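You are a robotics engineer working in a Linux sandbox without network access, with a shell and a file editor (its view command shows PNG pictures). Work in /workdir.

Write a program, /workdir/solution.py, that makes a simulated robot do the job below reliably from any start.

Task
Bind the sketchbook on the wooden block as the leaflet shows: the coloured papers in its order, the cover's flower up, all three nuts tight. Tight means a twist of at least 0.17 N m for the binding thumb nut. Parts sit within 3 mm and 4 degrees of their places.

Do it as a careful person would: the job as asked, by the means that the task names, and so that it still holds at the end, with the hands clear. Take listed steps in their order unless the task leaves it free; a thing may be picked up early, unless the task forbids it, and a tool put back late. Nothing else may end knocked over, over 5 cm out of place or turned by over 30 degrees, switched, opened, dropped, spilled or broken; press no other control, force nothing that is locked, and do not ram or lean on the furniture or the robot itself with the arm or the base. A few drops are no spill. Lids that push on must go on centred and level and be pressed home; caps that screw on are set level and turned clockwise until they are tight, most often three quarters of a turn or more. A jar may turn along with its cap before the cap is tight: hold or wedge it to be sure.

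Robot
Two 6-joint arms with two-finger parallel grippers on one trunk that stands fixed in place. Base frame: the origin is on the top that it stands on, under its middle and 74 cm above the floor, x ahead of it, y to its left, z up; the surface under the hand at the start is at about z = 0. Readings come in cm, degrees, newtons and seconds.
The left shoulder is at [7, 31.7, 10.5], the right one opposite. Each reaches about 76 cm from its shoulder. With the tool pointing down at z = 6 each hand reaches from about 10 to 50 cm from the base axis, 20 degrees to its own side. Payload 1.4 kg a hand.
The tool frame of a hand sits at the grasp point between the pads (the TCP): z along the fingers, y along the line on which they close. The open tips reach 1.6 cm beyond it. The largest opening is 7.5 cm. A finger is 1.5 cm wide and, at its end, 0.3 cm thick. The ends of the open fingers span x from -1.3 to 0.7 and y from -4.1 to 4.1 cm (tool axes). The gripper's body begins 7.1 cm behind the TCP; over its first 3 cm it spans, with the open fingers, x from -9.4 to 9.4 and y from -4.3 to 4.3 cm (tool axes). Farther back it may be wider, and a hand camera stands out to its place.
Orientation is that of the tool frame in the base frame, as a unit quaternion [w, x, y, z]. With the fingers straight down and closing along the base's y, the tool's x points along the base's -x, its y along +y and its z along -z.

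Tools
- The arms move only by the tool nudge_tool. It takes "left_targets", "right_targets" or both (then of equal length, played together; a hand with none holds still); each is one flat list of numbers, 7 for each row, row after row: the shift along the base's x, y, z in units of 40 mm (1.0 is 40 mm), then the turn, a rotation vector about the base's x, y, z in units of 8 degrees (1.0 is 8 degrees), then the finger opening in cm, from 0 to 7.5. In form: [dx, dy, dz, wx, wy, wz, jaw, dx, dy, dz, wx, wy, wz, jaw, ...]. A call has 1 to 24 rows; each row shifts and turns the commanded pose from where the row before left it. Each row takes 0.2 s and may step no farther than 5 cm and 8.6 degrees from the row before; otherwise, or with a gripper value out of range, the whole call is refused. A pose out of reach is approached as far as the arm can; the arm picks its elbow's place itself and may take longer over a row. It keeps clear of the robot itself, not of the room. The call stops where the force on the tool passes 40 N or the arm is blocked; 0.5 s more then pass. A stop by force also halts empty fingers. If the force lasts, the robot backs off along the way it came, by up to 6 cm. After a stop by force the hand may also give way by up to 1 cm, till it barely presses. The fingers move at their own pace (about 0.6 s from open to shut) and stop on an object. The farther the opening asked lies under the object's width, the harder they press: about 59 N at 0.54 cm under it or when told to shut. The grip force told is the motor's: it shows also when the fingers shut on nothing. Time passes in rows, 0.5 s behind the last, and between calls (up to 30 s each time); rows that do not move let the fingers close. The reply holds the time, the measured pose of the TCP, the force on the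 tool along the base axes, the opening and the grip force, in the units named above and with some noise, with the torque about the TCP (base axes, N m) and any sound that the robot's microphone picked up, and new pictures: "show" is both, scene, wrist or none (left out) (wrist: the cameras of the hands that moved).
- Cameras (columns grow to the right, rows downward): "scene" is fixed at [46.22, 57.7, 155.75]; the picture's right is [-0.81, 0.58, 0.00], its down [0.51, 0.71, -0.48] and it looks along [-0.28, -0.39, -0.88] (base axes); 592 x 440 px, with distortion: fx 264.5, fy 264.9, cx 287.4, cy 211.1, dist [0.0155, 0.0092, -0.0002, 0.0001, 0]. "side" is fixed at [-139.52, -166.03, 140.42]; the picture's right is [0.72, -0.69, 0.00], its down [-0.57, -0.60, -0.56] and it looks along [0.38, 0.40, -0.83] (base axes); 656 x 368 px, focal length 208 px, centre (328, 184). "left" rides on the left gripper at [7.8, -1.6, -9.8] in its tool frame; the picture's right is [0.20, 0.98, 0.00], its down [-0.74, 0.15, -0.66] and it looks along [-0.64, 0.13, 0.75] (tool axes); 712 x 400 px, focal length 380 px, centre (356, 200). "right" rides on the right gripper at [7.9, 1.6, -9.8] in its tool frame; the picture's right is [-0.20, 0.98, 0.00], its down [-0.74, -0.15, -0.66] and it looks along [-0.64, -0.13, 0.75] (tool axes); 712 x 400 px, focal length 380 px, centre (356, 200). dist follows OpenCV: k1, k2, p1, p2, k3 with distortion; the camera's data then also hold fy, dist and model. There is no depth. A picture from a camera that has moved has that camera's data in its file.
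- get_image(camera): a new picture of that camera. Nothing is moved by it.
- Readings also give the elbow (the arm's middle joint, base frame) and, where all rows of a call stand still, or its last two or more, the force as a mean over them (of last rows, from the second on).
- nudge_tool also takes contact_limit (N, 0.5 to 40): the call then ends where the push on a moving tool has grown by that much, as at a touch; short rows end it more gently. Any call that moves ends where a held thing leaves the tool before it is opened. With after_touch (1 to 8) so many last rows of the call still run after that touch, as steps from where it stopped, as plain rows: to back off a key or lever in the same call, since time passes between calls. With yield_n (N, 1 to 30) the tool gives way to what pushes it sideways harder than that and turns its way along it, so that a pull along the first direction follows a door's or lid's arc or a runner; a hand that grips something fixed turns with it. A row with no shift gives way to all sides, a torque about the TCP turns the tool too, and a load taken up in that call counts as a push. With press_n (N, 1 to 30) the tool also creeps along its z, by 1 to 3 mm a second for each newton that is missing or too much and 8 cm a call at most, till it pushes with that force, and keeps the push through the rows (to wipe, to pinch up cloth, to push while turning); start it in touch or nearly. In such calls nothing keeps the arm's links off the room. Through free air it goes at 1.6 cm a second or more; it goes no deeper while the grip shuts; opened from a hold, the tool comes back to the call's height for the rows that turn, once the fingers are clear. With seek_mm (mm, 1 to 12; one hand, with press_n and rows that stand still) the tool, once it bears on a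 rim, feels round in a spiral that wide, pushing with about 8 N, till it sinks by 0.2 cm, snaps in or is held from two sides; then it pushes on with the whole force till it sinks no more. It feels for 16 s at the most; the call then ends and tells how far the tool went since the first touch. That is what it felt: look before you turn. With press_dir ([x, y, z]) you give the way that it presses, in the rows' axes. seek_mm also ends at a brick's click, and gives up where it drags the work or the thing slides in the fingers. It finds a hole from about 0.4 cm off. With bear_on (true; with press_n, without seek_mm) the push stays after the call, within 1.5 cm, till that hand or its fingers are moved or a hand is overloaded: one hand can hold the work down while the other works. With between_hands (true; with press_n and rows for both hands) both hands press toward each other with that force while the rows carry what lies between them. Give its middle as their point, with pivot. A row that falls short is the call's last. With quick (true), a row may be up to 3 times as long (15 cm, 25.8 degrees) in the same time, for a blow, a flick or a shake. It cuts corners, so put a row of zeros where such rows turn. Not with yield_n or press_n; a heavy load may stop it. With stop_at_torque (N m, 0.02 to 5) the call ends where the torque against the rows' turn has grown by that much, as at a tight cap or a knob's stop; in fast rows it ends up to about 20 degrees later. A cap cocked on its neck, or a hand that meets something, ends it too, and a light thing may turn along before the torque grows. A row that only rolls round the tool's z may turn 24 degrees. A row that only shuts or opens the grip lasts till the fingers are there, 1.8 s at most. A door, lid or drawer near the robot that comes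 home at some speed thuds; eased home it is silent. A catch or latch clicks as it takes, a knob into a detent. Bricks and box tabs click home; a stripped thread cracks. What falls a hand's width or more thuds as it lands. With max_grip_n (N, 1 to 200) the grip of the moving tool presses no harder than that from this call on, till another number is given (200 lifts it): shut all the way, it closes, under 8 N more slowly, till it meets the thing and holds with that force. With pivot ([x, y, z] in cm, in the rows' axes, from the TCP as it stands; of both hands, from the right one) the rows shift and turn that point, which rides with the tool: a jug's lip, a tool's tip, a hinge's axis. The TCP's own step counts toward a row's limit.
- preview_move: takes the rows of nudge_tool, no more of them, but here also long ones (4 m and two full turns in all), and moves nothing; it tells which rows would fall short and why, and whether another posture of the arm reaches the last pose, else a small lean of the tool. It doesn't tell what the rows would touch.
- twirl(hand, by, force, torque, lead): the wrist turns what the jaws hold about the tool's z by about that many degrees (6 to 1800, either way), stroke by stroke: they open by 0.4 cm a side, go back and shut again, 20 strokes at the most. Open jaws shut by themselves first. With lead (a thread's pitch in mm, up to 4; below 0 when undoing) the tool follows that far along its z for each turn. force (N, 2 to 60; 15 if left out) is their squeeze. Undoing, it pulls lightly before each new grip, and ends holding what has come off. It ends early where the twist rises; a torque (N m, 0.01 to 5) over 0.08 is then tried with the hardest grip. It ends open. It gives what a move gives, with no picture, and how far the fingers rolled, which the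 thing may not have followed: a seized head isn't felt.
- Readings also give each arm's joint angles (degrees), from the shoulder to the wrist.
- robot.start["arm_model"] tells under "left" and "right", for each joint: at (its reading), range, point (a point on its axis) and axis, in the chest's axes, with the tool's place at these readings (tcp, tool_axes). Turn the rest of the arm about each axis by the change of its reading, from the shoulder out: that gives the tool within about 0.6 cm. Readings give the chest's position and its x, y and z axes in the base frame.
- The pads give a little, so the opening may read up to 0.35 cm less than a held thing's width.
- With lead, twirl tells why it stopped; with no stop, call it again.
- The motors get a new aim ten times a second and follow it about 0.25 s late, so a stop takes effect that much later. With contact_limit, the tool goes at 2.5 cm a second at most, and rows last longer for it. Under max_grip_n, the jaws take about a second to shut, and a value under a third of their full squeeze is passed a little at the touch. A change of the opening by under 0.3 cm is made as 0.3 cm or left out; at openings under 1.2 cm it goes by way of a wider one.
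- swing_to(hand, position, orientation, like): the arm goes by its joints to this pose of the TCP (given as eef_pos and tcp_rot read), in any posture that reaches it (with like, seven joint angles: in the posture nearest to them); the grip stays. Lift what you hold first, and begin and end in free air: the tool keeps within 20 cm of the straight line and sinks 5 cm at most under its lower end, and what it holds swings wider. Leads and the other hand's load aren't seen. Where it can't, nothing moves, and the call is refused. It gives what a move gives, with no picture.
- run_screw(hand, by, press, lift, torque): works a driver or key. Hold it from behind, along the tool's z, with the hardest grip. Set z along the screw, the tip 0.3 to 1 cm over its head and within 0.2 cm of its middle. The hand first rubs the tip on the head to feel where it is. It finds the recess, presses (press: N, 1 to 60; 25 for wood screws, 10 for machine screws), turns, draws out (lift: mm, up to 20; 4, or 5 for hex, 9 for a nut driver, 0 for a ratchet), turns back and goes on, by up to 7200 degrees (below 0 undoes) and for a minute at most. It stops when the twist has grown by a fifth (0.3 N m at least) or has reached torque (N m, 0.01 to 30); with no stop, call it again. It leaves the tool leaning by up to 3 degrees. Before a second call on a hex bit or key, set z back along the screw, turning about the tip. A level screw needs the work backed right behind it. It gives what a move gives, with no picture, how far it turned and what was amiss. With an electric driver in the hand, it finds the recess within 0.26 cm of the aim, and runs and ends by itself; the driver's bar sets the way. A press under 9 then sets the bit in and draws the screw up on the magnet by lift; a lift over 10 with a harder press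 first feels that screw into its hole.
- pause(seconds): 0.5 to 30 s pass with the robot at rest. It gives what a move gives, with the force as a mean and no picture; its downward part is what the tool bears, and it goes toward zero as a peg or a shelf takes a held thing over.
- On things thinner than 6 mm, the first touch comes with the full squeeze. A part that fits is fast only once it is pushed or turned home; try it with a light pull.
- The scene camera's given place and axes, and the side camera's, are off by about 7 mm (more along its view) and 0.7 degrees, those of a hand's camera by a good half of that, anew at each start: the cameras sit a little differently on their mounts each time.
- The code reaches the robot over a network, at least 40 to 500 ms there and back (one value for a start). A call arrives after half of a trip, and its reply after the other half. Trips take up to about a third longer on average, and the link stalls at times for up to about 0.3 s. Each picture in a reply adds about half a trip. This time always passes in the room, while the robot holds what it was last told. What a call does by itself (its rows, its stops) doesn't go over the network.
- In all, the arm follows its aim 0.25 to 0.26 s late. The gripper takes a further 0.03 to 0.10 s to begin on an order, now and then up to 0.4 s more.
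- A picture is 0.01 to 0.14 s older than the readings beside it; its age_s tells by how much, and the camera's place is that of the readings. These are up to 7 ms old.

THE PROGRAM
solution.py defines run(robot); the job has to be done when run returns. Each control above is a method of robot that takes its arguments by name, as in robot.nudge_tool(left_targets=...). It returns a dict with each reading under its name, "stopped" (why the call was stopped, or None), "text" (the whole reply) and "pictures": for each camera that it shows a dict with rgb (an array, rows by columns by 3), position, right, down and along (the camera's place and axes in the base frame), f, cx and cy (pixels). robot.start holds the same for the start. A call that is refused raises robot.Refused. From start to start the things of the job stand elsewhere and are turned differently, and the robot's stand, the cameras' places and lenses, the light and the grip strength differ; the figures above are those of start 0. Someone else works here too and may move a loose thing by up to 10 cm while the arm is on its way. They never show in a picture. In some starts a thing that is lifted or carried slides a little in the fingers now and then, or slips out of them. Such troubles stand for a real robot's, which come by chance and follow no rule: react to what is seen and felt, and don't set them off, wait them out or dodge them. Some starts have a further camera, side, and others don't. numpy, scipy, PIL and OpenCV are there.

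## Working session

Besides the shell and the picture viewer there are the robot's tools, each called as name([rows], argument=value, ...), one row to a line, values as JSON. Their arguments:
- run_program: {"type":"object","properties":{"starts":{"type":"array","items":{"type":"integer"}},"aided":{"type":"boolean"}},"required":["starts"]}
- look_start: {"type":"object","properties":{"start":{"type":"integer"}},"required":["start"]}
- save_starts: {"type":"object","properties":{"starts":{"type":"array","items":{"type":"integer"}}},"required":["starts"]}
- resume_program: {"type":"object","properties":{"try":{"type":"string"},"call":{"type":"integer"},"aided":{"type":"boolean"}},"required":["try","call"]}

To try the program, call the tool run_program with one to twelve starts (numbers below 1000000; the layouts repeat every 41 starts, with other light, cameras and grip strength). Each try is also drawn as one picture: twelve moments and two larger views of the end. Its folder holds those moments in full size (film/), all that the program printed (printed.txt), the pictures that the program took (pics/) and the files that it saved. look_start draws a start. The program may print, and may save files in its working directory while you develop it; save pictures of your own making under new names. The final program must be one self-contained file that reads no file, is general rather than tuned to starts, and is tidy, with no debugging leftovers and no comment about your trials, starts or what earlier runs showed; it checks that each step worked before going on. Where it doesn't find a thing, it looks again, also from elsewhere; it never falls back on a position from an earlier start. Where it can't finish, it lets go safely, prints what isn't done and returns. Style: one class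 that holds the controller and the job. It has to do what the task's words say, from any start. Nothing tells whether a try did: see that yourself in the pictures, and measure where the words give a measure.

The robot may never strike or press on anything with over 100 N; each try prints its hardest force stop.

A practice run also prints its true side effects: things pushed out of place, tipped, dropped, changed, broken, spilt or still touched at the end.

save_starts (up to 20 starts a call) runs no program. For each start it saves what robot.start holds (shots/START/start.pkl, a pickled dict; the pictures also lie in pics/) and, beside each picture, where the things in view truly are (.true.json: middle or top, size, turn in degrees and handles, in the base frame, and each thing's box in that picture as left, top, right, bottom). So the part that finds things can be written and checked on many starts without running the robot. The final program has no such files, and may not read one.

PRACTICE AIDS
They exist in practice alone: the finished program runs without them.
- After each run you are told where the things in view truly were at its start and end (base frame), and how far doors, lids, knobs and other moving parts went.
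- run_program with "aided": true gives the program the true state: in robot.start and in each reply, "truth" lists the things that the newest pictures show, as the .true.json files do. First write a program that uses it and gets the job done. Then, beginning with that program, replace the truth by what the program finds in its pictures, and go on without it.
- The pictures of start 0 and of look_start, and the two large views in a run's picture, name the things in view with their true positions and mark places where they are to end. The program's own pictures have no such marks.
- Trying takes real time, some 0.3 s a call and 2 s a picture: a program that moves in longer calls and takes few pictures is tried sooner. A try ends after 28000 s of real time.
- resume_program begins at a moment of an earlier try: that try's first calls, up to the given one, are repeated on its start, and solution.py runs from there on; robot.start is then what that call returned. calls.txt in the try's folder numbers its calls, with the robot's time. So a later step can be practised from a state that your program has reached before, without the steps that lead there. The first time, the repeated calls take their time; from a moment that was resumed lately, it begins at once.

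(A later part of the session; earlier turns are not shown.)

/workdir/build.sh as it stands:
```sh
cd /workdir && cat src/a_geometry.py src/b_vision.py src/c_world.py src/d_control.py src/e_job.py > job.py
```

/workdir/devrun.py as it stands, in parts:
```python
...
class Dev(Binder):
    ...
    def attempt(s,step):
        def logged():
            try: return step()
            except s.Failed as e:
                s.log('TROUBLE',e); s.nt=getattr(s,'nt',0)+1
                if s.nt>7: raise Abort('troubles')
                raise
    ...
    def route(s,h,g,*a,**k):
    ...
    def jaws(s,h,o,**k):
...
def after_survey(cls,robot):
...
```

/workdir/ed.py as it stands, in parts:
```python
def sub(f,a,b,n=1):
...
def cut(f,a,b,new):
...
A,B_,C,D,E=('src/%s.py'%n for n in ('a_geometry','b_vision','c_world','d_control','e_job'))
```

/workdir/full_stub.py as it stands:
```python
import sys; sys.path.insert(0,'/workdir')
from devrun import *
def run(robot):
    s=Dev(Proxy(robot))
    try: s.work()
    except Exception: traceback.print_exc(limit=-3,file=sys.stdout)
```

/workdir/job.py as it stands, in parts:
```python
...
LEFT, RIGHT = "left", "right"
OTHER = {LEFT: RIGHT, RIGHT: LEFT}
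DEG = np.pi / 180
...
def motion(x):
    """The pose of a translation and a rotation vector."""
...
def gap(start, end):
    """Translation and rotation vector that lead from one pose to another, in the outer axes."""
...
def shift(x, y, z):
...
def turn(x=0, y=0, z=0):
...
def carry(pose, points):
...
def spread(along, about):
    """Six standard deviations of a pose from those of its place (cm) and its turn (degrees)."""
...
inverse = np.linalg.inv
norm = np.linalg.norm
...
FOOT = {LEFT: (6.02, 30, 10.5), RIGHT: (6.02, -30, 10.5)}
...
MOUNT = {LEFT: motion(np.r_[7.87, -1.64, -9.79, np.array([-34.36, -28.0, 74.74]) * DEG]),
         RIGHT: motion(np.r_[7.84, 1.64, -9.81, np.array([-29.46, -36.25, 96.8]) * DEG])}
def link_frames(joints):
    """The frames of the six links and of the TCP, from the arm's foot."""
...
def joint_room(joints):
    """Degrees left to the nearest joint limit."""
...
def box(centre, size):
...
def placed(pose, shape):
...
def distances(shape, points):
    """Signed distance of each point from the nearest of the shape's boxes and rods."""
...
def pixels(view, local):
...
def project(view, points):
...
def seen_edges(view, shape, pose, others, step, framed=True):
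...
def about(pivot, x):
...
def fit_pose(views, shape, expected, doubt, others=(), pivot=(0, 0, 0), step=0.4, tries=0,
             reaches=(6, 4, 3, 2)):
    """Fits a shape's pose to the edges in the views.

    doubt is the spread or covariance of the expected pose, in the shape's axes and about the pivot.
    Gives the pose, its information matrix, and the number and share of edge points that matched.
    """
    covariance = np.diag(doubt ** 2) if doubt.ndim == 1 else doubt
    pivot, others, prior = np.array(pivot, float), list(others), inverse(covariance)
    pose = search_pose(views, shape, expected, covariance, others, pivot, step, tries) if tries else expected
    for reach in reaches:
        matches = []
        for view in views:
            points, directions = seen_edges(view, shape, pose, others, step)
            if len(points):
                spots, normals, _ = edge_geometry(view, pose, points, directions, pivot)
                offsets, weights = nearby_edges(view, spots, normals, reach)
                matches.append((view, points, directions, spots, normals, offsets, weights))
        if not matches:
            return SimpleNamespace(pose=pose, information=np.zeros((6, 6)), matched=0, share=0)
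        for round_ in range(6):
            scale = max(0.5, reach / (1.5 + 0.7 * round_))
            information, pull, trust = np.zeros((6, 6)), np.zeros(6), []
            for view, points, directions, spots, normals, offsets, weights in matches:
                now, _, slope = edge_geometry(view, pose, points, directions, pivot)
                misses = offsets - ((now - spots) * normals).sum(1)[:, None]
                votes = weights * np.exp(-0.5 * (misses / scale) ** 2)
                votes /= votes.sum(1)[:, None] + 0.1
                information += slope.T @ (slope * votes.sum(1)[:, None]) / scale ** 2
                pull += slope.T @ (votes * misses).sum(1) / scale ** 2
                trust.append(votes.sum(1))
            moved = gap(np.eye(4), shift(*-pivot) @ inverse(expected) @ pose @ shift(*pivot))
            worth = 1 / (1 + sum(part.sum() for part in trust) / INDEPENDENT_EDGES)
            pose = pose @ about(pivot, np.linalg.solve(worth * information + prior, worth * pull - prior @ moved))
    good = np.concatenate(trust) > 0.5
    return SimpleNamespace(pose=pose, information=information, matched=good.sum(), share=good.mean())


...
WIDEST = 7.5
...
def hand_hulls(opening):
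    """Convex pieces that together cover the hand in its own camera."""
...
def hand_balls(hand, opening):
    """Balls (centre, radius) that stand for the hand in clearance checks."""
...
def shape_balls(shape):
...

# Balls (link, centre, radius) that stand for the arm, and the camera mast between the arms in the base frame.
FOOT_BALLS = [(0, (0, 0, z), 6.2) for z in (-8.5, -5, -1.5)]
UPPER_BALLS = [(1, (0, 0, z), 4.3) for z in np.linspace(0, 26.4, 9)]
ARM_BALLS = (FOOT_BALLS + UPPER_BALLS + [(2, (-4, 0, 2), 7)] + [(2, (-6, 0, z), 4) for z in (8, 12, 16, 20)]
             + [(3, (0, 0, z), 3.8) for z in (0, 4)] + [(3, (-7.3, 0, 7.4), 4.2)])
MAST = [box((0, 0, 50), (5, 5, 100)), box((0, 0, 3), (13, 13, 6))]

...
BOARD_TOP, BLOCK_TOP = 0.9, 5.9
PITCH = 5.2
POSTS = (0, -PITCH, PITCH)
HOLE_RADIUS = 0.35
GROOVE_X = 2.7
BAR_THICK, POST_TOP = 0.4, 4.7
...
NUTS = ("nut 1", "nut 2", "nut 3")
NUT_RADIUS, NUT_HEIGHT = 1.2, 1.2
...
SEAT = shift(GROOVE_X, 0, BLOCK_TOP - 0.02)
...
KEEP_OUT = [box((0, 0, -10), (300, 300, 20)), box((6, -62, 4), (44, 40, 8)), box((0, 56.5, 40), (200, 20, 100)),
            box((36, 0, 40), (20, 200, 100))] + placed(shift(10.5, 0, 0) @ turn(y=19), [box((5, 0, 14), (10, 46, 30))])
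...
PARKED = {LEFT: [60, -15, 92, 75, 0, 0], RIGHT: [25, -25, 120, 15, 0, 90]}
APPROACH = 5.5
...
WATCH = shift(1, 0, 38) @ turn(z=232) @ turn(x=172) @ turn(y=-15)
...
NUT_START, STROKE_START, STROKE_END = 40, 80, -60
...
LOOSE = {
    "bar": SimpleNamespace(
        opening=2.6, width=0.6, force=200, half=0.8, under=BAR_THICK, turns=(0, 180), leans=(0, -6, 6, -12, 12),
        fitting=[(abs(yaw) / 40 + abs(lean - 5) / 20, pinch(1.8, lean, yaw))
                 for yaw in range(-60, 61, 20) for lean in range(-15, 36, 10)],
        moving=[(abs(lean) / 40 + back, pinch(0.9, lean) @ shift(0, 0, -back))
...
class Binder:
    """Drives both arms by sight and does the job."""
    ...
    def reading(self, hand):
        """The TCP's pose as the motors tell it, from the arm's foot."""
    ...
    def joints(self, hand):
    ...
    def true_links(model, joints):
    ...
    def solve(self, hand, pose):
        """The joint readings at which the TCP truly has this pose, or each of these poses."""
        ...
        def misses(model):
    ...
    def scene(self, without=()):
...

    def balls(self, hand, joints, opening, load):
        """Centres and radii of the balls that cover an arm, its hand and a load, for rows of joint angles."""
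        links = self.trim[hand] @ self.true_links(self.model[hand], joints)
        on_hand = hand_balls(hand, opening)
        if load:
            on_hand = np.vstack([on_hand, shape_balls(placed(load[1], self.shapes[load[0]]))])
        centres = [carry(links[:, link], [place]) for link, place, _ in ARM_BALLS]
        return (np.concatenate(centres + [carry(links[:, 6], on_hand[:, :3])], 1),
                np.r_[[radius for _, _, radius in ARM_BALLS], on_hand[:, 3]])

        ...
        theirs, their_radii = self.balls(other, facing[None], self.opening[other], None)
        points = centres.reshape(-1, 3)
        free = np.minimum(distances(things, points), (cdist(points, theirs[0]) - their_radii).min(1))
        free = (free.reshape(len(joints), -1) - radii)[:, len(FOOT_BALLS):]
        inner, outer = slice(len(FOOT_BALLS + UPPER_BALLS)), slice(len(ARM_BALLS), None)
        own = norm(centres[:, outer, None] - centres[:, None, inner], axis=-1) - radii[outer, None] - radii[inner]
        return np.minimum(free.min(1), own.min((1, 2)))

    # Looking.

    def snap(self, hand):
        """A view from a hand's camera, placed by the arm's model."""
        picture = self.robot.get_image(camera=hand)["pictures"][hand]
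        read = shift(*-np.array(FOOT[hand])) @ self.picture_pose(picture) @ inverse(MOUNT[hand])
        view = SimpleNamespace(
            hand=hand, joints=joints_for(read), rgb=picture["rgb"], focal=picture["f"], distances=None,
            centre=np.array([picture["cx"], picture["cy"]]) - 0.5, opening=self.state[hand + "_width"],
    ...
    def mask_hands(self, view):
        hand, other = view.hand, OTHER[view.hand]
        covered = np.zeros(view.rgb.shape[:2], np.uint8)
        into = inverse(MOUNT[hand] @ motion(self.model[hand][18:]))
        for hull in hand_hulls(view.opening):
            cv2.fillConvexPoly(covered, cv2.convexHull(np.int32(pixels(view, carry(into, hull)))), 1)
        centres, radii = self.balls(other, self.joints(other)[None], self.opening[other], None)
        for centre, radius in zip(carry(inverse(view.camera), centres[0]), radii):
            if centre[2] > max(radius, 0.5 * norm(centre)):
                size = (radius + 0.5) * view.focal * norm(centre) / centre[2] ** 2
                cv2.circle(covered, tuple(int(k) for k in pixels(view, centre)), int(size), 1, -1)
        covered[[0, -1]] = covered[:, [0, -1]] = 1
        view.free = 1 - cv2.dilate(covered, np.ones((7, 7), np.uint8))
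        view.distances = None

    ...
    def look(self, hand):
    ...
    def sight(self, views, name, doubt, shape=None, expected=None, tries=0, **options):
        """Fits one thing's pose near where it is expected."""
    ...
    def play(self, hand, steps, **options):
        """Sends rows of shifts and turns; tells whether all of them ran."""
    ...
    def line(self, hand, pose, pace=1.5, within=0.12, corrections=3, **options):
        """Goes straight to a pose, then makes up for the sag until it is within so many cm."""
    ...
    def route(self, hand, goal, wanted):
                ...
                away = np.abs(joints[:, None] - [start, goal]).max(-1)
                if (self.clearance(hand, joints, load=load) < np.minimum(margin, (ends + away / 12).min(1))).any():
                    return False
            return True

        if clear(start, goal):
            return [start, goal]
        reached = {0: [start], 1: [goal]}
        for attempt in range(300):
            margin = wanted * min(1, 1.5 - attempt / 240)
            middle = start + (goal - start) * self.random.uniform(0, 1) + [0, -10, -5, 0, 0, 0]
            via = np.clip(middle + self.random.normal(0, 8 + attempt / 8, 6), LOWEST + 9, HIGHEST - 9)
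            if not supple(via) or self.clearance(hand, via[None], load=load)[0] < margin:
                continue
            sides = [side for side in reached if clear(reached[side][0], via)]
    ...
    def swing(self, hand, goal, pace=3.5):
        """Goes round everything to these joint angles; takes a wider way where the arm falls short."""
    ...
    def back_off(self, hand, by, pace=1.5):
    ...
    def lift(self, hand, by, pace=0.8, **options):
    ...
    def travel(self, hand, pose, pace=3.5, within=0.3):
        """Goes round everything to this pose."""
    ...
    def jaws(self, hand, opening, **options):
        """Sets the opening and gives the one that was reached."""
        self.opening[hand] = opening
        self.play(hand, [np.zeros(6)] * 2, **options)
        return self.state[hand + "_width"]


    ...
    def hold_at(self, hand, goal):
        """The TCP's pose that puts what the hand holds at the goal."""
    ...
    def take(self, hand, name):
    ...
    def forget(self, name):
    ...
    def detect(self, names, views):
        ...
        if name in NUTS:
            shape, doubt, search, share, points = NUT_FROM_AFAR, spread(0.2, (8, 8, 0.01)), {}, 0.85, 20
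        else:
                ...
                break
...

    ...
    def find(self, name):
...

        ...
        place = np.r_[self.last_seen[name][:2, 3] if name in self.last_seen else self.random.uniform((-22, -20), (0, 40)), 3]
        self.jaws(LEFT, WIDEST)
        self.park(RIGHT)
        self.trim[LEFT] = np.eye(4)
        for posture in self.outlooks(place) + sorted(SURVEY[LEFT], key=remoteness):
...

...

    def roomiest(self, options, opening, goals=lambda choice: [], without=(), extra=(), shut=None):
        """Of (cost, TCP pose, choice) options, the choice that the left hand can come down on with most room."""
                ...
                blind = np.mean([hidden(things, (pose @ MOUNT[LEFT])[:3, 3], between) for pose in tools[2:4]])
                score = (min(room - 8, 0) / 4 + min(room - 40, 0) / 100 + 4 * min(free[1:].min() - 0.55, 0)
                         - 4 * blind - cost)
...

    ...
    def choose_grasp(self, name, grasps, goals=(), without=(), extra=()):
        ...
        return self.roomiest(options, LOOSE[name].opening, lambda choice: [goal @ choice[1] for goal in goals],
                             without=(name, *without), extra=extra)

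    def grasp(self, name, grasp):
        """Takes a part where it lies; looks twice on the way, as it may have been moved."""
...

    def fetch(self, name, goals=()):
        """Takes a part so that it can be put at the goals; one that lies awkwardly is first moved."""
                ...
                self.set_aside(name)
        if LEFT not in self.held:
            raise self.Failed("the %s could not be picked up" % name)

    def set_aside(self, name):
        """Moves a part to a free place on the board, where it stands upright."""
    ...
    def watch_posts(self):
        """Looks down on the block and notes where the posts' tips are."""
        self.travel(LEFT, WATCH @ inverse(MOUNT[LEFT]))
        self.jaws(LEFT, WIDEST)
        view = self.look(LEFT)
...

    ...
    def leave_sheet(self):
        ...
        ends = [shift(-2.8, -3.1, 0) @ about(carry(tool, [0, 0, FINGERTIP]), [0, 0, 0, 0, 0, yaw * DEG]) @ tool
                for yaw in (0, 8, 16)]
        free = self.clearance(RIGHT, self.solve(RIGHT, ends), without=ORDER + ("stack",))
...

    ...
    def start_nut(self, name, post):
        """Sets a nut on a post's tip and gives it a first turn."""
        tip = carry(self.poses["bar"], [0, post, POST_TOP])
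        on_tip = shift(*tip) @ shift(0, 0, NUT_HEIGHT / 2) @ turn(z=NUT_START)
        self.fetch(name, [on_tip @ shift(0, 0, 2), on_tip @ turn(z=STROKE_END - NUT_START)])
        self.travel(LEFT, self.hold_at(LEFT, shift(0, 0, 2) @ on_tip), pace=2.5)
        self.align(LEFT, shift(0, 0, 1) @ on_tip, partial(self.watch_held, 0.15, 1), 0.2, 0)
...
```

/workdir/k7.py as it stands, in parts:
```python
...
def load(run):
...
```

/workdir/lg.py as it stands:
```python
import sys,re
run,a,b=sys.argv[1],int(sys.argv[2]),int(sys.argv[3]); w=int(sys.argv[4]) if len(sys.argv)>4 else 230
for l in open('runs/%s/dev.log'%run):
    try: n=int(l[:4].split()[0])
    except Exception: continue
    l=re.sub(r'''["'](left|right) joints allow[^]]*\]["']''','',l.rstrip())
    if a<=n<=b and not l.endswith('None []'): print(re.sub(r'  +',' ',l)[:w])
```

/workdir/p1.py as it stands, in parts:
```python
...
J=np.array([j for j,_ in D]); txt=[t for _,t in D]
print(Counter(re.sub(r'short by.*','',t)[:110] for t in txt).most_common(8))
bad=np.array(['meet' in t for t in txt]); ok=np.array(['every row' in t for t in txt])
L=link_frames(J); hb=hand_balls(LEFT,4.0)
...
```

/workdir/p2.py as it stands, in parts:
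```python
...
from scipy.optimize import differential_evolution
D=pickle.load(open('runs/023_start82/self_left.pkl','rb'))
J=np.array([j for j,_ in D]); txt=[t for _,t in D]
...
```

```bash
cd /workdir && cp -r src src_v5 && cat ed.py && cat > e1.py <<'E'
from ed import *
sub(A if 'FOOT_BALLS =' in open(A).read() else C,'''# Balls (link, centre, radius) that stand for the arm, and the camera mast between the arms in the base frame.
FOOT_BALLS = [(0, (0, 0, z), 6.2) for z in (-8.5, -5, -1.5)]
UPPER_BALLS = [(1, (0, 0, z), 4.3) for z in np.linspace(0, 26.4, 9)]
''','''# Balls (link, centre, radius) that stand for an arm, its fixed base, and the camera mast in the base frame.
FOOT_BALLS = [(0, (-0.3, 0, z), 5.25) for z in (-8.5, -6, -3.5, -1, 1.5)] + [(1, (0, 0, z), 3.9) for z in (0, 3.3)]
UPPER_BALLS = [(1, (0, 0, z), 3.6) for z in np.linspace(6.6, 26.4, 7)]
''')
sub(A if 'FOOT_BALLS =' in open(A).read() else C,'MAST = [','ARM_BASE = [box((0, 0, -7.4), (7.2, 19.4, 6.2))]\nMAST = [')
cut(D,'    def balls(self','    # Looking.','''    def balls(self, hand, joints, opening, load=None, told=False):
        """Centres and radii of balls that cover an arm and a load: as they truly lie, or as the motors tell it."""
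        links = self.true_links(self.model[hand], joints)
        links = shift(*FOOT[hand]) @ link_frames(joints) if told else self.trim[hand] @ links
        on_hand = hand_balls(hand, opening)
        if load:
            on_hand = np.vstack([on_hand, shape_balls(placed(load[1], self.shapes[load[0]]))])
        centres = [carry(links[:, link], [place]) for link, place, _ in ARM_BALLS]
        return (np.concatenate(centres + [carry(links[:, 6], on_hand[:, :3])], 1),
                np.r_[[radius for _, _, radius in ARM_BALLS], on_hand[:, 3]])

    def clearance(self, hand, joints, opening=None, load=None, without=(), extra=(), facing=None):
        """For rows of joint angles, the least distance of the arm from the things and from the robot itself."""
        opening = self.opening[hand] if opening is None else opening
        facing = self.joints(OTHER[hand]) if facing is None else np.array(facing, float)
        things = self.scene(tuple(without) + ((load[0],) if load else ())) + KEEP_OUT + list(extra)
        return np.minimum(self.room_among(things, hand, joints, opening, load, facing, told=False),
                          self.room_among([], hand, joints, opening, None, facing, told=True) - 0.45)

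    def room_among(self, things, hand, joints, opening, load, facing, told):
        centres, radii = self.balls(hand, joints, opening, load, told)
        theirs, their_radii = self.balls(OTHER[hand], facing[None], self.opening[OTHER[hand]], None, told)
        feet = {side: shift(*FOOT[side]) if told else motion(self.model[side][:6]) for side in FOOT}
        things = things + placed(feet[hand] @ shift(*-np.array(FOOT[hand])), MAST)
        things += placed(feet[LEFT], ARM_BASE) + placed(feet[RIGHT], ARM_BASE)
        points = centres.reshape(-1, 3)
        free = np.minimum(distances(things, points), (cdist(points, theirs[0]) - their_radii).min(1))
        free = (free.reshape(len(joints), -1) - radii)[:, len(FOOT_BALLS):]
        inner, outer = slice(len(FOOT_BALLS + UPPER_BALLS)), slice(len(ARM_BALLS), None)
        own = norm(centres[:, outer, None] - centres[:, None, inner], axis=-1) - radii[outer, None] - radii[inner]
        return np.minimum(free.min(1), own.min((1, 2)))

''')
sub(D,'self.balls(other, self.joints(other)[None], self.opening[other], None)','self.balls(other, self.joints(other)[None], self.opening[other])')
sub(D,'''        self.opening[hand] = opening
        self.play(hand, [np.zeros(6)] * 2, **options)
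''','''        self.opening[hand] = opening
        with suppress(self.Short):
            self.play(hand, [np.zeros(6)] * 2, **options)
''')
sub(B_,'information=np.zeros((6, 6)), matched=0, share=0)','information=np.zeros((6, 6)), seen=0, matched=0, share=0)')
sub(B_,'information=information, matched=good.sum()','information=information, seen=len(good), matched=good.sum()')
sub(B_,'Gives the pose, its information matrix, and the number and share of edge points that matched.','Gives the pose, its information matrix, the number of edge points in sight, and how many of them matched.')
E
python3 e1.py && sh build.sh && cat > solution.py <<'E'
import sys; sys.path.insert(0,'/workdir')
from devrun import *
def prev(s,robot,h,Js,op):
    P=[s.reading(h)]+[link_frames(j)[6] for j in Js]
    rows=[np.r_[g[:3]/4,g[3:]/DEG/8,op] for g in (gap(a,b) for a,b in zip(P,P[1:]))]
    return robot.preview_move(**{h+'_targets':np.concatenate(rows).tolist()})
def run(robot):
    s=after_survey(Dev,robot); rng=np.random.default_rng(0); out=[]
    s.travel(LEFT,WATCH@inverse(MOUNT[LEFT])); s.jaws(RIGHT,1.2)
    s.swing(RIGHT,[55,25,95,-30,-30,95]); L=s.joints(LEFT)
    J=np.array([76,44,90,-38,-50,95])+rng.normal(0,1,(6000,6))*[10,12,15,18,18,15]
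    J=J[(joint_room(J)>3)&(link_frames(J)[:,6,2,3]>-6)]
    o=s.room_among([],RIGHT,J,1.2,None,L,True); J=J[(o>-2)&(o<3)][:450]; print(len(J),L)
    for k,j in enumerate(J):
        q=s.joints(RIGHT)
        out.append((j,prev(s,robot,RIGHT,[q+(j-q)*t for t in (.3,.6,.8,1)],1.2)['text']))
    pickle.dump((L,out),open('self_right.pkl','wb'))
E
```

```text
def sub(f,a,b,n=1):
    s=open(f).read(); assert s.count(a)>=1,(f,a); open(f,'w').write(s.replace(a,b,n))
def cut(f,a,b,new):
    s=open(f).read(); i=s.index(a); j=s.index(b,i) if b else len(s); open(f,'w').write(s[:i]+new+s[j:])
A,B_,C,D,E=('src/%s.py'%n for n in ('a_geometry','b_vision','c_world','d_control','e_job'))
```

run_program(starts=[84], aided=true)

```text
start 84: the program ran to its end; ended at 43 s after 458 calls; force stops 0; side effects: none; picture: runs/024_start84/film.png
truly, at the start (base frame, cm): post bar middle [22.2, 66.4, 3.5], turned -132.0 degrees; back cover middle [37.8, 8.5, 6.8], turned 90.0 degrees; white paper block middle [41.8, 59.5, 6.8], turned 90.0 degrees; yellow paper block middle [45.8, 8.5, 6.8], turned 90.0 degrees; pink paper block middle [45.8, 59.5, 6.8], turned 90.0 degrees; blue paper block middle [33.8, 8.5, 6.8], turned 90.0 degrees; green paper block middle [37.8, 59.5, 6.8], turned 90.0 degrees; brown paper block middle [41.8, 8.5, 6.8], turned 90.0 degrees; front cover middle [33.8, 59.5, 6.8], turned 90.0 degrees; spine strip middle [25.5, 7.0, 2.2], turned -90.0 degrees; yellow t-shirt middle [43.7, -21.0, 2.2], its own corners (two of the hem, then the upper outer ends) [[38.7, -23.3, 0.3], [44.1, -20.4, 0.2], [46.9, -27.2, 0.1], [39.3, -9.5, 0.1]], the middle of its top edge [48.2, -17.5, 0.2], 22% lying open; bookbinding board middle [35.0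, 34.0, 2.0], turned -90.0 degrees; binding block middle [41.0, 34.0, 3.4], turned -90.0 degrees
truly, at the end (base frame, cm): post bar middle [22.2, 66.4, 3.5], turned -132.0 degrees; back cover middle [37.8, 8.5, 6.8], turned 90.0 degrees; white paper block middle [41.8, 59.5, 6.8], turned 90.0 degrees; yellow paper block middle [45.8, 8.5, 6.8], turned 90.0 degrees; pink paper block middle [45.8, 59.5, 6.8], turned 90.0 degrees; blue paper block middle [33.8, 8.5, 6.8], turned 90.0 degrees; green paper block middle [37.8, 59.5, 6.8], turned 90.0 degrees; brown paper block middle [41.8, 8.5, 6.8], turned 90.0 degrees; front cover middle [33.8, 59.5, 6.8], turned 90.0 degrees; spine strip middle [25.5, 7.0, 2.2], turned -90.0 degrees; binding block middle [41.0, 34.0, 3.4], turned -90.0 degrees; bookbinding leaflet middle [61.5, 40.1, 13.3], turned -90.0 degrees; bookbinding board middle [35.0, 34.0, 2.0], turned -90.0 degrees; paint box middle [33.8, 29.0, -16.3], turned -90.0 degrees; paint kit board middle [41.0, 29.0, -17.4], turned -90.0 degrees
450 [  28.75   -1.01   87.55   65.76  -24.86 -101.96]
```

```bash
cd /workdir && cat f3.py | head -30; cat > p3.py <<'E'
from devtools import *
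import pickle,re,types
from collections import Counter
L,D=pickle.load(open('runs/024_start84/self_right.pkl','rb'))
J=np.array([j for j,_ in D]); txt=[t for _,t in D]
print(Counter(re.sub(r'short by.*','',t)[:110] for t in txt).most_common(8))
bad=np.array(['meet' in t for t in txt]); ok=np.array(['every row' in t for t in txt])
s=Binder(types.SimpleNamespace(start={}))
o=s.room_among([],RIGHT,J,1.2,None,L,True)
c,r=s.balls(RIGHT,J,1.2,None,True); th,tr=s.balls(LEFT,L[None],7.5,None,True)
d=np.c_[(cdist(c.reshape(-1,3),th[0])-tr),distances(placed(shift(*FOOT[LEFT]),ARM_BASE),c.reshape(-1,3))].reshape(len(J),len(r),-1)-r[:,None]
for a in np.arange(-2,3,.5):
    m=(o>=a)&(o<a+.5); print(a,bad[m].sum(),ok[m].sum())
nm=lambda i:(ARM_BALLS[i] if i<len(ARM_BALLS) else hand_balls(RIGHT,1.2)[i-len(ARM_BALLS)].round(1))
for sel in (bad&(o>.4),ok&(o<-.5)):
    print(Counter(str((nm(i),'base' if j==len(tr) else j)) for i,j in (np.unravel_index(d[k].argmin(),d[k].shape) for k in np.flatnonzero(sel))).most_common(8))
D=pickle.load(open('runs/023_start82/self_left.pkl','rb')); J=np.array([j for j,_ in D]); bad=np.array(['meet' in t for _,t in D])
o=s.room_among([],LEFT,J,4,None,np.array(PARKED[RIGHT],float),True)
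print([(a,bad[(o>=a)&(o<a+.25)].sum(),(~bad)[(o>=a)&(o<a+.25)].sum()) for a in np.arange(-1,1.5,.25)])
E
python3 p3.py | sed 's/np\.[a-z]*64//g'
```

```text
import pickle,itertools
from devtools import *
st=pickle.load(open('shots/0/start.pkl','rb'))
def mk(B):
    b=Binder(Fake(st)); 
    for h in FOOT: b.model[h][:3]=np.array(FOOT[h])-[B[0],B[1],0]; b.model[h][12:18]=0
    return b
BS=[mk(B) for B in((41,34),(36,34),(41,39),(36,39))]
def G(x,y,a,flip=False): return shift(x,y,0)@turn(z=a)@axes((0,1,0),(0,0,1),(1,0,0))@turn(z=180*flip)
def hb(h,M,op): B=hand_balls(h,op); return carry(M,B[:,:3]),B[:,3]
def sep(a,b): return (norm(a[0][:,None]-b[0],axis=2)-a[1][:,None]-b[1]).min()
if __name__=='__main__':
  for b in BS: b.poses['bar']=SEAT
  print('left picks')
  for gx,gy,a in((-4.1,4.5,-30),(-4.3,5.8,-30),(-4.3,5.8,-37),(-4.3,5.8,-45),(-4.6,6.2,-40)):
    out=[]
    for b in BS:
        r=[];c=[]
        for n in SLOTS:
            M=b.poses[n]@G(gx,gy,a); q=b.solve(LEFT,M); r.append(joint_room(q)); c.append(b.clearance(LEFT,q[None],2.4,without=[n])[0] if r[-1]>-90 else -9)
        out.append('%.0f/%.1f'%(min(r),min(c)))
    print((gx,gy,a),out)
  print('right places')
  for flip in(0,1):
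   for gy,a in itertools.product((-3,-4.5,-5.8),(15,25,35)):
    out=[]; g=G(-5.0,gy,a,flip)
    for b in BS:
        r=[];c=[]
        for z,tilt in((6.6,6),(8,6),(12,6),(12,0)):
            M=shift(2.7,0,z)@turn(y=tilt)@shift(-4.8,0,0)@g; q=b.solve(RIGHT,M); r.append(joint_room(q)); c.append(b.clearance(RIGHT,q[None],.8,without=['block'])[0] if r[-1]>-90 else -9)
[('every row is in reach', 277), ('right hand would fall short: row 4 (row 4: the arm would meet the other arm; ', 119), ('right hand would fall short: row 3, 4 (row 3: the arm would meet the other arm; ', 46), ('right hand would fall short: row 2, 3, 4 (row 2: the arm would meet the other arm; ', 6), ('right hand would fall short: row 3 (row 3: the arm would meet the other arm; ', 1), ("right hand would fall short: row 4 (row 4: the arm would meet the robot's body; ", 1)]
-2.0 46 1
-1.5 41 7
-1.0 37 10
-0.5 26 23
0.0 16 30
0.5 4 35
1.0 1 46
1.5 1 33
2.0 0 44
2.5 1 48
[('(array([  7.8,   1.6, -10.6,   2. ]), (14))', 4), ('(array([-0.6, -2.8, -8.7,  1.7]), (14))', 3), ('(array([  7.8,   1.6, -10.6,   2. ]), (12))', 3), ('(array([  7.8,   1.6, -10.6,   2. ]), (11))', 1), ('(array([  7.8,   1.6, -10.6,   2. ]), (3))', 1), ('(array([  7.8,   1.6, -10.6,   2. ]), (5))', 1)]
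[('(array([  7.8,   1.6, -10.6,   2. ]), (14))', 7), ('(array([  7.8,   1.6, -10.6,   2. ]), (8))', 2), ('(array([  7.8,   1.6, -10.6,   2. ]), (4))', 2), ('((3, (-7.3, 0, 7.4), 4.2), (9))', 1), ('(array([  7.8,   1.6, -10.6,   2. ]), (10))', 1), ('(array([-0.6, -2.8, -8.7,  1.7]), (14))', 1), ('(array([ -4.4,   0. , -16. ,   4. ]), (9))', 1), ("(array([  7.8,   1.6, -10.6,   2. ]), 'base')", 1)]
[((-1.0), (34), (1)), ((-0.75), (28), (3)), ((-0.5), (24), (9)), ((-0.25), (21), (12)), ((0.0), (13), (20)), ((0.25), (6), (12)), ((0.5), (2), (25)), ((0.75), (1), (17)), ((1.0), (1), (22)), ((1.25), (0), (16))]
```

```bash
cd /workdir && cat > p4.py <<'E'
from devrun import *
import glob,types,re
def load(run,k):
    fs=sorted(glob.glob('runs/%s/state_*.pkl'%run),key=lambda f:int(re.findall(r'\d+',f)[-1]))
    s=Binder.__new__(Binder); s.__dict__.update(pickle.load(open(fs[k],'rb'))); return s
def setq(s,h,q):
    T=link_frames(np.array(q,float))[6]; x,y,z,w=Rotation.from_matrix(T[:3,:3]).as_quat(); s.state=dict(s.state); s.state[h+'_eef_pos']=T[:3,3]+FOOT[h]; s.state[h+'_tcp_rot']=[w,x,y,z]
if __name__=='__main__':
  for r in (94,95,96,99,100,105):
    s=load('022_start%d'%r,4); L=s.joints(LEFT); out=[]
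    s.opening[RIGHT]=.5; s.poses.pop('white paper'); s.held[RIGHT]=('white paper',inverse(SHEET_GRASP[RIGHT]))
    for z in (13.6,11,8,6.9):
        T=shift(2.7,0,z)@turn(y=2)@shift(-4.8,0,0)@SHEET_GRASP[RIGHT]; q=s.solve(RIGHT,T)[None]
        out.append('%.1f/%.1f'%(s.room_among([],RIGHT,q,.5,None,L,True)[0],s.room_among([],RIGHT,q,.5,None,L,False)[0]))
    for z in (7,10):
      tool=shift(2.7,0,z)@turn(y=2)@shift(-4.8,0,0)@SHEET_GRASP[RIGHT]
      ends=[shift(-2.8,-3.1,0)@about(carry(tool,[0,0,FINGERTIP]),[0,0,0,0,0,yaw*DEG])@tool for yaw in (0,8,16,24)]
      q=s.solve(RIGHT,ends+[shift(0,-.5,4)@e for e in ends]); out.append(str(s.room_among([],RIGHT,q,1.2,None,L,True).round(1)))
    setq(s,RIGHT,s.solve(RIGHT,s.hold_at(RIGHT,HANDOVER))); g=s.solve(RIGHT,s.hold_at(RIGHT,shift(2.7,0,13.8)@turn(y=2)@shift(-4.8,0,0))); n=[]
    for k in range(6):
        try: n.append(len(s.route(RIGHT,g,2.0))-2)
        except s.Failed: n.append('X')
    print(r,L.round(),out,n,s.clearance(RIGHT,np.array([s.joints(RIGHT),g]),load=s.held[RIGHT]).round(1))
E
python3 p4.py;  python3 lg.py 022_start96 143 153 160
```

```text
145 line right [ 1.13 -28.53 28.01] err [0.02 0.08 -0.00 | -0.04 -0.19 -0.24] F[-2. -2. -1.] T[-0.03 0.02 0.01] w2.60 room 24
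146 jaws right 0 F[-1. -1. -1.] T[-0.02 0.11 -0.04] w0.43 g 54.8
147 jaws left 2.6 F[2. 0. 1.] T[ 0. 0.06 -0.02] w2.64 g 0.1
148 step left [-1.05 4.87 -0.40 | 0.00 0.00 0.00] went [-0.99 4.95 -0.10 | -1.47 -0.16 0.64] F[-1. -0. 1.] T[-0.01 -0.02 0.06] w2.64
148 route left 0 vias to [ 34. -11. 96. 68. -26. -95.] 0.1s
151 line left [ 1.96 3.39 25.83] err [0.02 -0.04 0.02 | -0.08 0.24 -0.11] F[ 2. 0. -0.] T[0.04 0.02 0. ] w2.64 room 20
152 jaws left 7.5 F[ 1. -0. -1.] T[0.03 0.03 0.02] w7.50 g 0.1
153 locate left 0.87 664 [0.03 0.03 0.09 | -0.06 -0.06 -0.17]
153 sight bar 1.00 69 at [2.70 -0.04 5.89 | -0.00 0.00 0.32] d [0.00 -0.04 0.01 | -0.00 0.00 0.32] truth [ 2.7 -0.1 8. ] y-90 t0
153 TROUBLE no clear way for the right arm
153 route right 0 vias to [ 48. -8. 119. -10. -14. 94.] 0.0sTraceback (most recent call last):
  File "/workdir/p4.py", line 11, in <module>
    s.opening[RIGHT]=.5; s.poses.pop('white paper'); s.held[RIGHT]=('white paper',inverse(SHEET_GRASP[RIGHT]))
                         ~~~~~~~~~~~^^^^^^^^^^^^^^^
KeyError: 'white paper'
```

```bash
cd /workdir && sed -i "s/s=load('022_start%d'%r,4)/s=load('022_start%d'%r,4); s.poses.setdefault('white paper',0)/; s/L=s.joints(LEFT); out=\[\]/setq(s,LEFT,s.solve(LEFT,WATCH@inverse(MOUNT[LEFT]))); L=s.joints(LEFT); out=[]/" p4.py && python3 p4.py
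```

```text
94 [  26.    1.   87.   67.  -21. -105.] ['4.5/4.5', '4.5/4.5', '4.6/4.6', '4.5/4.4', '[3.4 4.6 5.3 5.3 3.6 4.8 5.8 5.9]', '[3.5 4.7 5.7 5.7 4.  5.2 6.2 6.2]'] [2, 1, 1, 1, 2, 1] [6.8 3.1]
95 [ 33.  -8.  95.  69. -26. -99.] ['1.8/1.8', '1.7/1.7', '1.8/1.8', '1.9/1.9', '[0.5 1.4 2.2 3.2 0.9 1.5 2.5 3.9]', '[0.7 1.3 2.2 3.5 1.5 2.2 3.1 4.4]'] [1, 1, 1, 1, 1, 1] [6.8 1.3]
96 [ 34. -11.  96.  67. -26. -95.] ['1.6/1.5', '1.4/1.4', '1.4/0.8', '1.4/0.9', '[-0.   0.5  1.5  2.9  0.7  1.2  2.1  3.6]', '[0.4 0.7 1.6 3.1 1.4 2.  3.2 4.7]'] [1, 1, 1, 1, 1, 1] [6.8 1.1]
99 [ 44.  -2.  88.  72. -31. -86.] ['1.2/1.2', '1.3/1.0', '1.5/0.6', '1.5/-0.1', '[-0.  -0.1  0.2  0.9 -0.   0.1  0.5  1.4]', '[-0.1  0.1  0.3  1.   0.2  0.5  0.9  2. ]'] ['X', 1, 1, 1, 1, 1] [6.8 0.8]
100 [ 43.  -1.  88.  73. -31. -85.] ['1.6/1.6', '1.7/1.7', '1.9/1.3', '1.9/0.7', '[0.5 0.7 0.9 1.4 0.4 0.6 0.9 1.5]', '[0.3 0.7 0.8 1.4 0.5 0.9 1.2 2.2]'] [1, 1, 1, 1, 1, 1] [6.8 1.1]
105 [ 41.  -1.  88.  73. -30. -85.] ['1.4/1.4', '1.6/1.6', '1.7/1.7', '1.8/1.2', '[0.3 0.3 0.6 1.3 0.2 0.4 0.8 1.8]', '[0.2 0.4 0.7 1.4 0.4 0.8 1.2 2.3]'] [1, 1, 1, 1, 1, 1] [6.8 1. ]
```

```bash
cd /workdir && cat > e2.py <<'E'
from ed import *
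sub(B_,'seen=0, ',''); sub(B_,'seen=len(good), ','')
sub(B_,'Gives the pose, its information matrix, the number of edge points in sight, and how many of them matched.','Gives the pose, its information matrix, and the number and share of edge points that matched.')
sub(D,'''        for attempt in range(300):
            margin = wanted * min(1, 1.5 - attempt / 240)''','''        for attempt in range(600):
            margin = wanted * np.clip(1.5 - attempt / 240, 0.25, 1)''')
sub(D,'8 + attempt / 8, 6)','8 + attempt % 200 / 8, 6)')
sub(E,'for yaw in (0, 8, 16)]','for yaw in range(0, 33, 8)]')
cut(E,'    def grasp(self, name, grasp):','    def fetch(self','''    def still_there(self, name):
        """Looks at a part that is about to be grasped, unless something hides it."""
        view = self.look(LEFT)
        if len(seen_edges(view, self.shapes[name], self.poses[name], self.scene([name]), 0.2)[0]) < 30:
            return True
        doubt = spread((0.3, 0.3, 0.1), (0.3, 0.3, 0.01) if name in NUTS else (1, 1, 2))
        fit = self.sight([view], name, doubt, tries=1500, step=0.2)
        if fit.share < 0.6 or fit.matched < 15:
            return False
        self.poses[name] = fit.pose
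        return True

    def grasp(self, name, grasp):
        """Takes a part where it lies; looks twice on the way, as it may have been moved."""
        part = LOOSE[name]
        self.misses[name] += 1
        self.jaws(LEFT, part.opening)
        self.travel(LEFT, self.poses[name] @ grasp @ shift(0, 0, -APPROACH))
        for back in (2.2, 0):
            if not self.still_there(name):
                break
            self.line(LEFT, self.poses[name] @ grasp @ shift(0, 0, -back), pace=0.8, within=0.07 + back / 20)
        else:
            if part.width - 0.45 < self.jaws(LEFT, 0, max_grip_n=part.force) < part.width + 0.3:
                self.misses[name] = 0
                self.take(LEFT, name)
                self.lift(LEFT, 4)
                return True
            self.jaws(LEFT, part.opening)
        self.forget(name)
        self.back_off(LEFT, 3)
        return False

''')
sub(E,'without=(), extra=(), shut=None):','without=(), extra=(), shut=None, wanted=0.55):')
sub(E,'free[1:].min() - 0.55, 0)','free[1:].min() - wanted, 0)')
sub(E,'without=(name, *without), extra=extra)','without=(name, *without), extra=extra, wanted=0.55 + self.misses[name] / 4)')
sub(E,'spread(0.2, (8, 8, 0.01)), {}','spread((0.2, 0.2, 0.1), (8, 8, 0.01)), {}')
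sub(E,'''        self.jaws(LEFT, WIDEST)
        view = self.look(LEFT)
        self.poses["bar"] = SEAT''','''        if LEFT not in self.held:
            self.jaws(LEFT, WIDEST)
        view = self.look(LEFT)
        self.poses["bar"] = SEAT''')
E
python3 e2.py && sh build.sh && cat h3.py | head -40; cat > p5.py <<'E'
from p4 import *
s=load('022_start94',4)
T=WATCH@inverse(MOUNT[LEFT]); v=SimpleNamespace(camera=WATCH,focal=380,centre=np.array([356,200]))
im=np.zeros((400,712,3),np.uint8)
for op,c in ((7.5,(90,90,90)),(2.2,(0,0,255))):
    for hull in hand_hulls(op): cv2.fillConvexPoly(im,cv2.convexHull(np.int32(pixels(v,carry(inverse(MOUNT[LEFT]),hull)))),c)
for p in project(v,np.array([(2.7,y,10.6) for y in POSTS])): print(p,im[int(p[1]),int(p[0])], cv2.distanceTransform(np.uint8(im[...,2]<200),2,3)[int(p[1]),int(p[0])])
print(pixels(v,carry(inverse(MOUNT[LEFT]),np.array([[0,0,1.]]))))
E
python3 p5.py
```

```text
from f4 import *
import time,sys
L=pickle.load(open('layouts.pkl','rb'))
def desc(r):
    if r is None: return 'NONE'
    p,g=r; t=p@g; return 'y%.0f w%.0f l%.0f'%(heading(t@inverse(DOWN)),np.degrees(np.arccos(-t[2,2])),np.degrees(np.arctan2(g[0,2],-g[2,2])))
part=int(sys.argv[1])
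for st in list(L)[part::2]:
    B,nuts,bar=L[st]; b=mk(B); setq(b,RIGHT,PARKED[RIGHT]); out=[]
    for i,(c,t) in enumerate(nuts): b.poses[NUTS[i]]=shift(*c)@turn(y=-t)
    for c,yaw,t in bar[:1]:
        if t<20:
            b.poses['bar']=shift(*c)@turn(z=yaw-90)@shift(0,0,-2.2)
            r=b.choose_grasp('bar',LOOSE['bar'].fitting,[SEAT,shift(0,0,3)@SEAT]); 
            if r is None or t: out.append('bar%s t%d '%(c,t)+desc(r))
        else:
            for f in (0,180):
                b.poses['bar']=shift(*c)@turn(z=yaw-90+f)@turn(y=96)@shift(0,0,-2.2); out.append('barT '+desc(b.choose_grasp('bar',LOOSE['bar'].moving)))
    b.poses['bar']=SEAT
    for i,(c,t) in enumerate(nuts):
        n=NUTS[i]; r=b.choose_grasp(n,LOOSE[n].fitting,without=ORDER+('strip',),extra=FINISHED)
        if r is None: out.append('%s t%d late:%s early:%s'%(c.round(1),t,desc(b.choose_grasp(n,LOOSE[n].moving,without=ORDER+('strip',),extra=FINISHED)),desc(b.choose_grasp(n,LOOSE[n].moving))))
        elif t: out.append('t%d fit %s'%(t,desc(r)))
    print(st,B[:2],len(nuts),len(bar),' | '.join(out),flush=True)
[442.16 125.73] [0 0 0] 55.024822
[506.2   72.71] [0 0 0] 138.01141
[385.   173.07] [  0   0 255] 0.0
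[[356.47 170.88]]
```

```bash
cd /workdir && cat > e3.py <<'E'
from ed import *
sub(C,'POSTS = (0, -PITCH, PITCH)','POSTS = (0, PITCH, -PITCH)')
cut(E,'''        tip = carry(self.poses["bar"], [0, post, POST_TOP])''','''        self.travel(LEFT, self.hold_at(LEFT, shift(0, 0, 2) @ on_tip)''','''        on_tip = shift(GROOVE_X, post, BLOCK_TOP + POST_TOP + NUT_HEIGHT / 2) @ turn(z=NUT_START)
        self.fetch(name, [on_tip @ shift(0, 0, 2), on_tip @ turn(z=STROKE_END - NUT_START)])
        self.watch_posts()
        tip = carry(self.poses["bar"], [0, post, POST_TOP])
        on_tip[:3, 3] = tip + [0, 0, NUT_HEIGHT / 2]
''')
sub(E,'''        self.travel(LEFT, WATCH @ inverse(MOUNT[LEFT]))
        if LEFT not''','''        self.travel(LEFT, WATCH @ inverse(MOUNT[LEFT]), pace=2.5 if LEFT in self.held else 3.5)
        if LEFT not''')
E
python3 e3.py && sh build.sh && (python3 h3.py 0 > h3a.txt & python3 h3.py 1 > h3b.txt; wait; sort -n h3a.txt h3b.txt | grep -v -E "^[0-9]+ \([0-9, ]+\) [0-9] [0-9] $" | cut -c1-260)
```

```text
0 [41. 34.] 2 1 
1 [41. 34.] 1 1 
2 [41. 34.] 3 1 
3 [41. 34.] 0 1 
4 [36. 39.] 2 1 
5 [41. 34.] 0 1 bar[-22.4  30.2   3.3] t7 y54 w5 l5
6 [41. 34.] 2 1 [-21.9   5.4   0.8] t26 late:y-19 w17 l-10 early:y-19 w17 l-10
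7 [41. 34.] 2 1 
8 [41. 34.] 2 1 [-8.8  6.3  1.5] t0 late:y163 w31 l-30 early:y120 w0 l0
9 [41. 34.] 2 1 
10 [41. 39.] 1 1 
11 [41. 34.] 3 1 
12 [41. 34.] 2 1 t52 fit y-180 w38 l14
13 [36. 34.] 3 1 
14 [36. 34.] 2 1 [-22.1  -4.6   0.9] t31 late:y44 w17 l-42 early:y44 w17 l-42
15 [41. 34.] 3 1 [-9.7 -4.3  1.5] t0 late:y10 w50 l50 early:y-80 w0 l0
16 [41. 34.] 2 1 
17 [36. 39.] 2 1 bar[-22.4  32.6   3.3] t10 y147 w5 l5 | t23 fit y151 w13 l14 | [-11.8  -4.9   1.5] t0 late:y140 w20 l-20 early:y10 w0 l0
18 [36. 39.] 1 1 
19 [41. 34.] 0 1 
20 [41. 34.] 1 1 t22 fit y10 w36 l14
21 [41. 34.] 2 1 barT NONE | barT y11 w51 l-45
22 [41. 34.] 1 1 
23 [36. 39.] 2 1 
24 [36. 34.] 2 0 [-21.7   8.5   1.1] t57 late:y7 w28 l-30 early:y7 w28 l-30 | [-10.9   5.6   1.5] t0 late:y160 w20 l-20 early:y30 w0 l0
25 [41. 34.] 3 1 [-10.1   5.5   1.5] t0 late:y10 w50 l50 early:y-70 w0 l0
26 [41. 34.] 2 1 
27 [41. 34.] 0 1 
28 [36. 39.] 3 1 
29 [41. 34.] 1 1 
30 [41. 39.] 2 1 [-22.3  -5.6   0.6] t0 late:y-40 w10 l10 early:y-40 w10 l10
31 [41. 34.] 3 1 [-22.   -1.4   0.8] t24 late:y61 w16 l0 early:y61 w16 l0
32 [41. 34.] 1 1 
33 [41. 34.] 0 1 
34 [41. 34.] 3 1 
35 [41. 34.] 0 1 
36 [41. 34.] 0 1 
37 [41. 34.] 2 1 
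38 [36. 34.] 1 0 
39 [41. 34.] 1 1 [-8.1  8.8  1.5] t0 late:y120 w30 l-30 early:y130 w0 l0
40 [41. 34.] 1 1 
```

```bash
cd /workdir && cp full_stub.py solution.py && sed -i 's/if s.nt>7:/if s.nt>9:/' devrun.py && python3 -c "import devrun"
```

```text
(no output)
```

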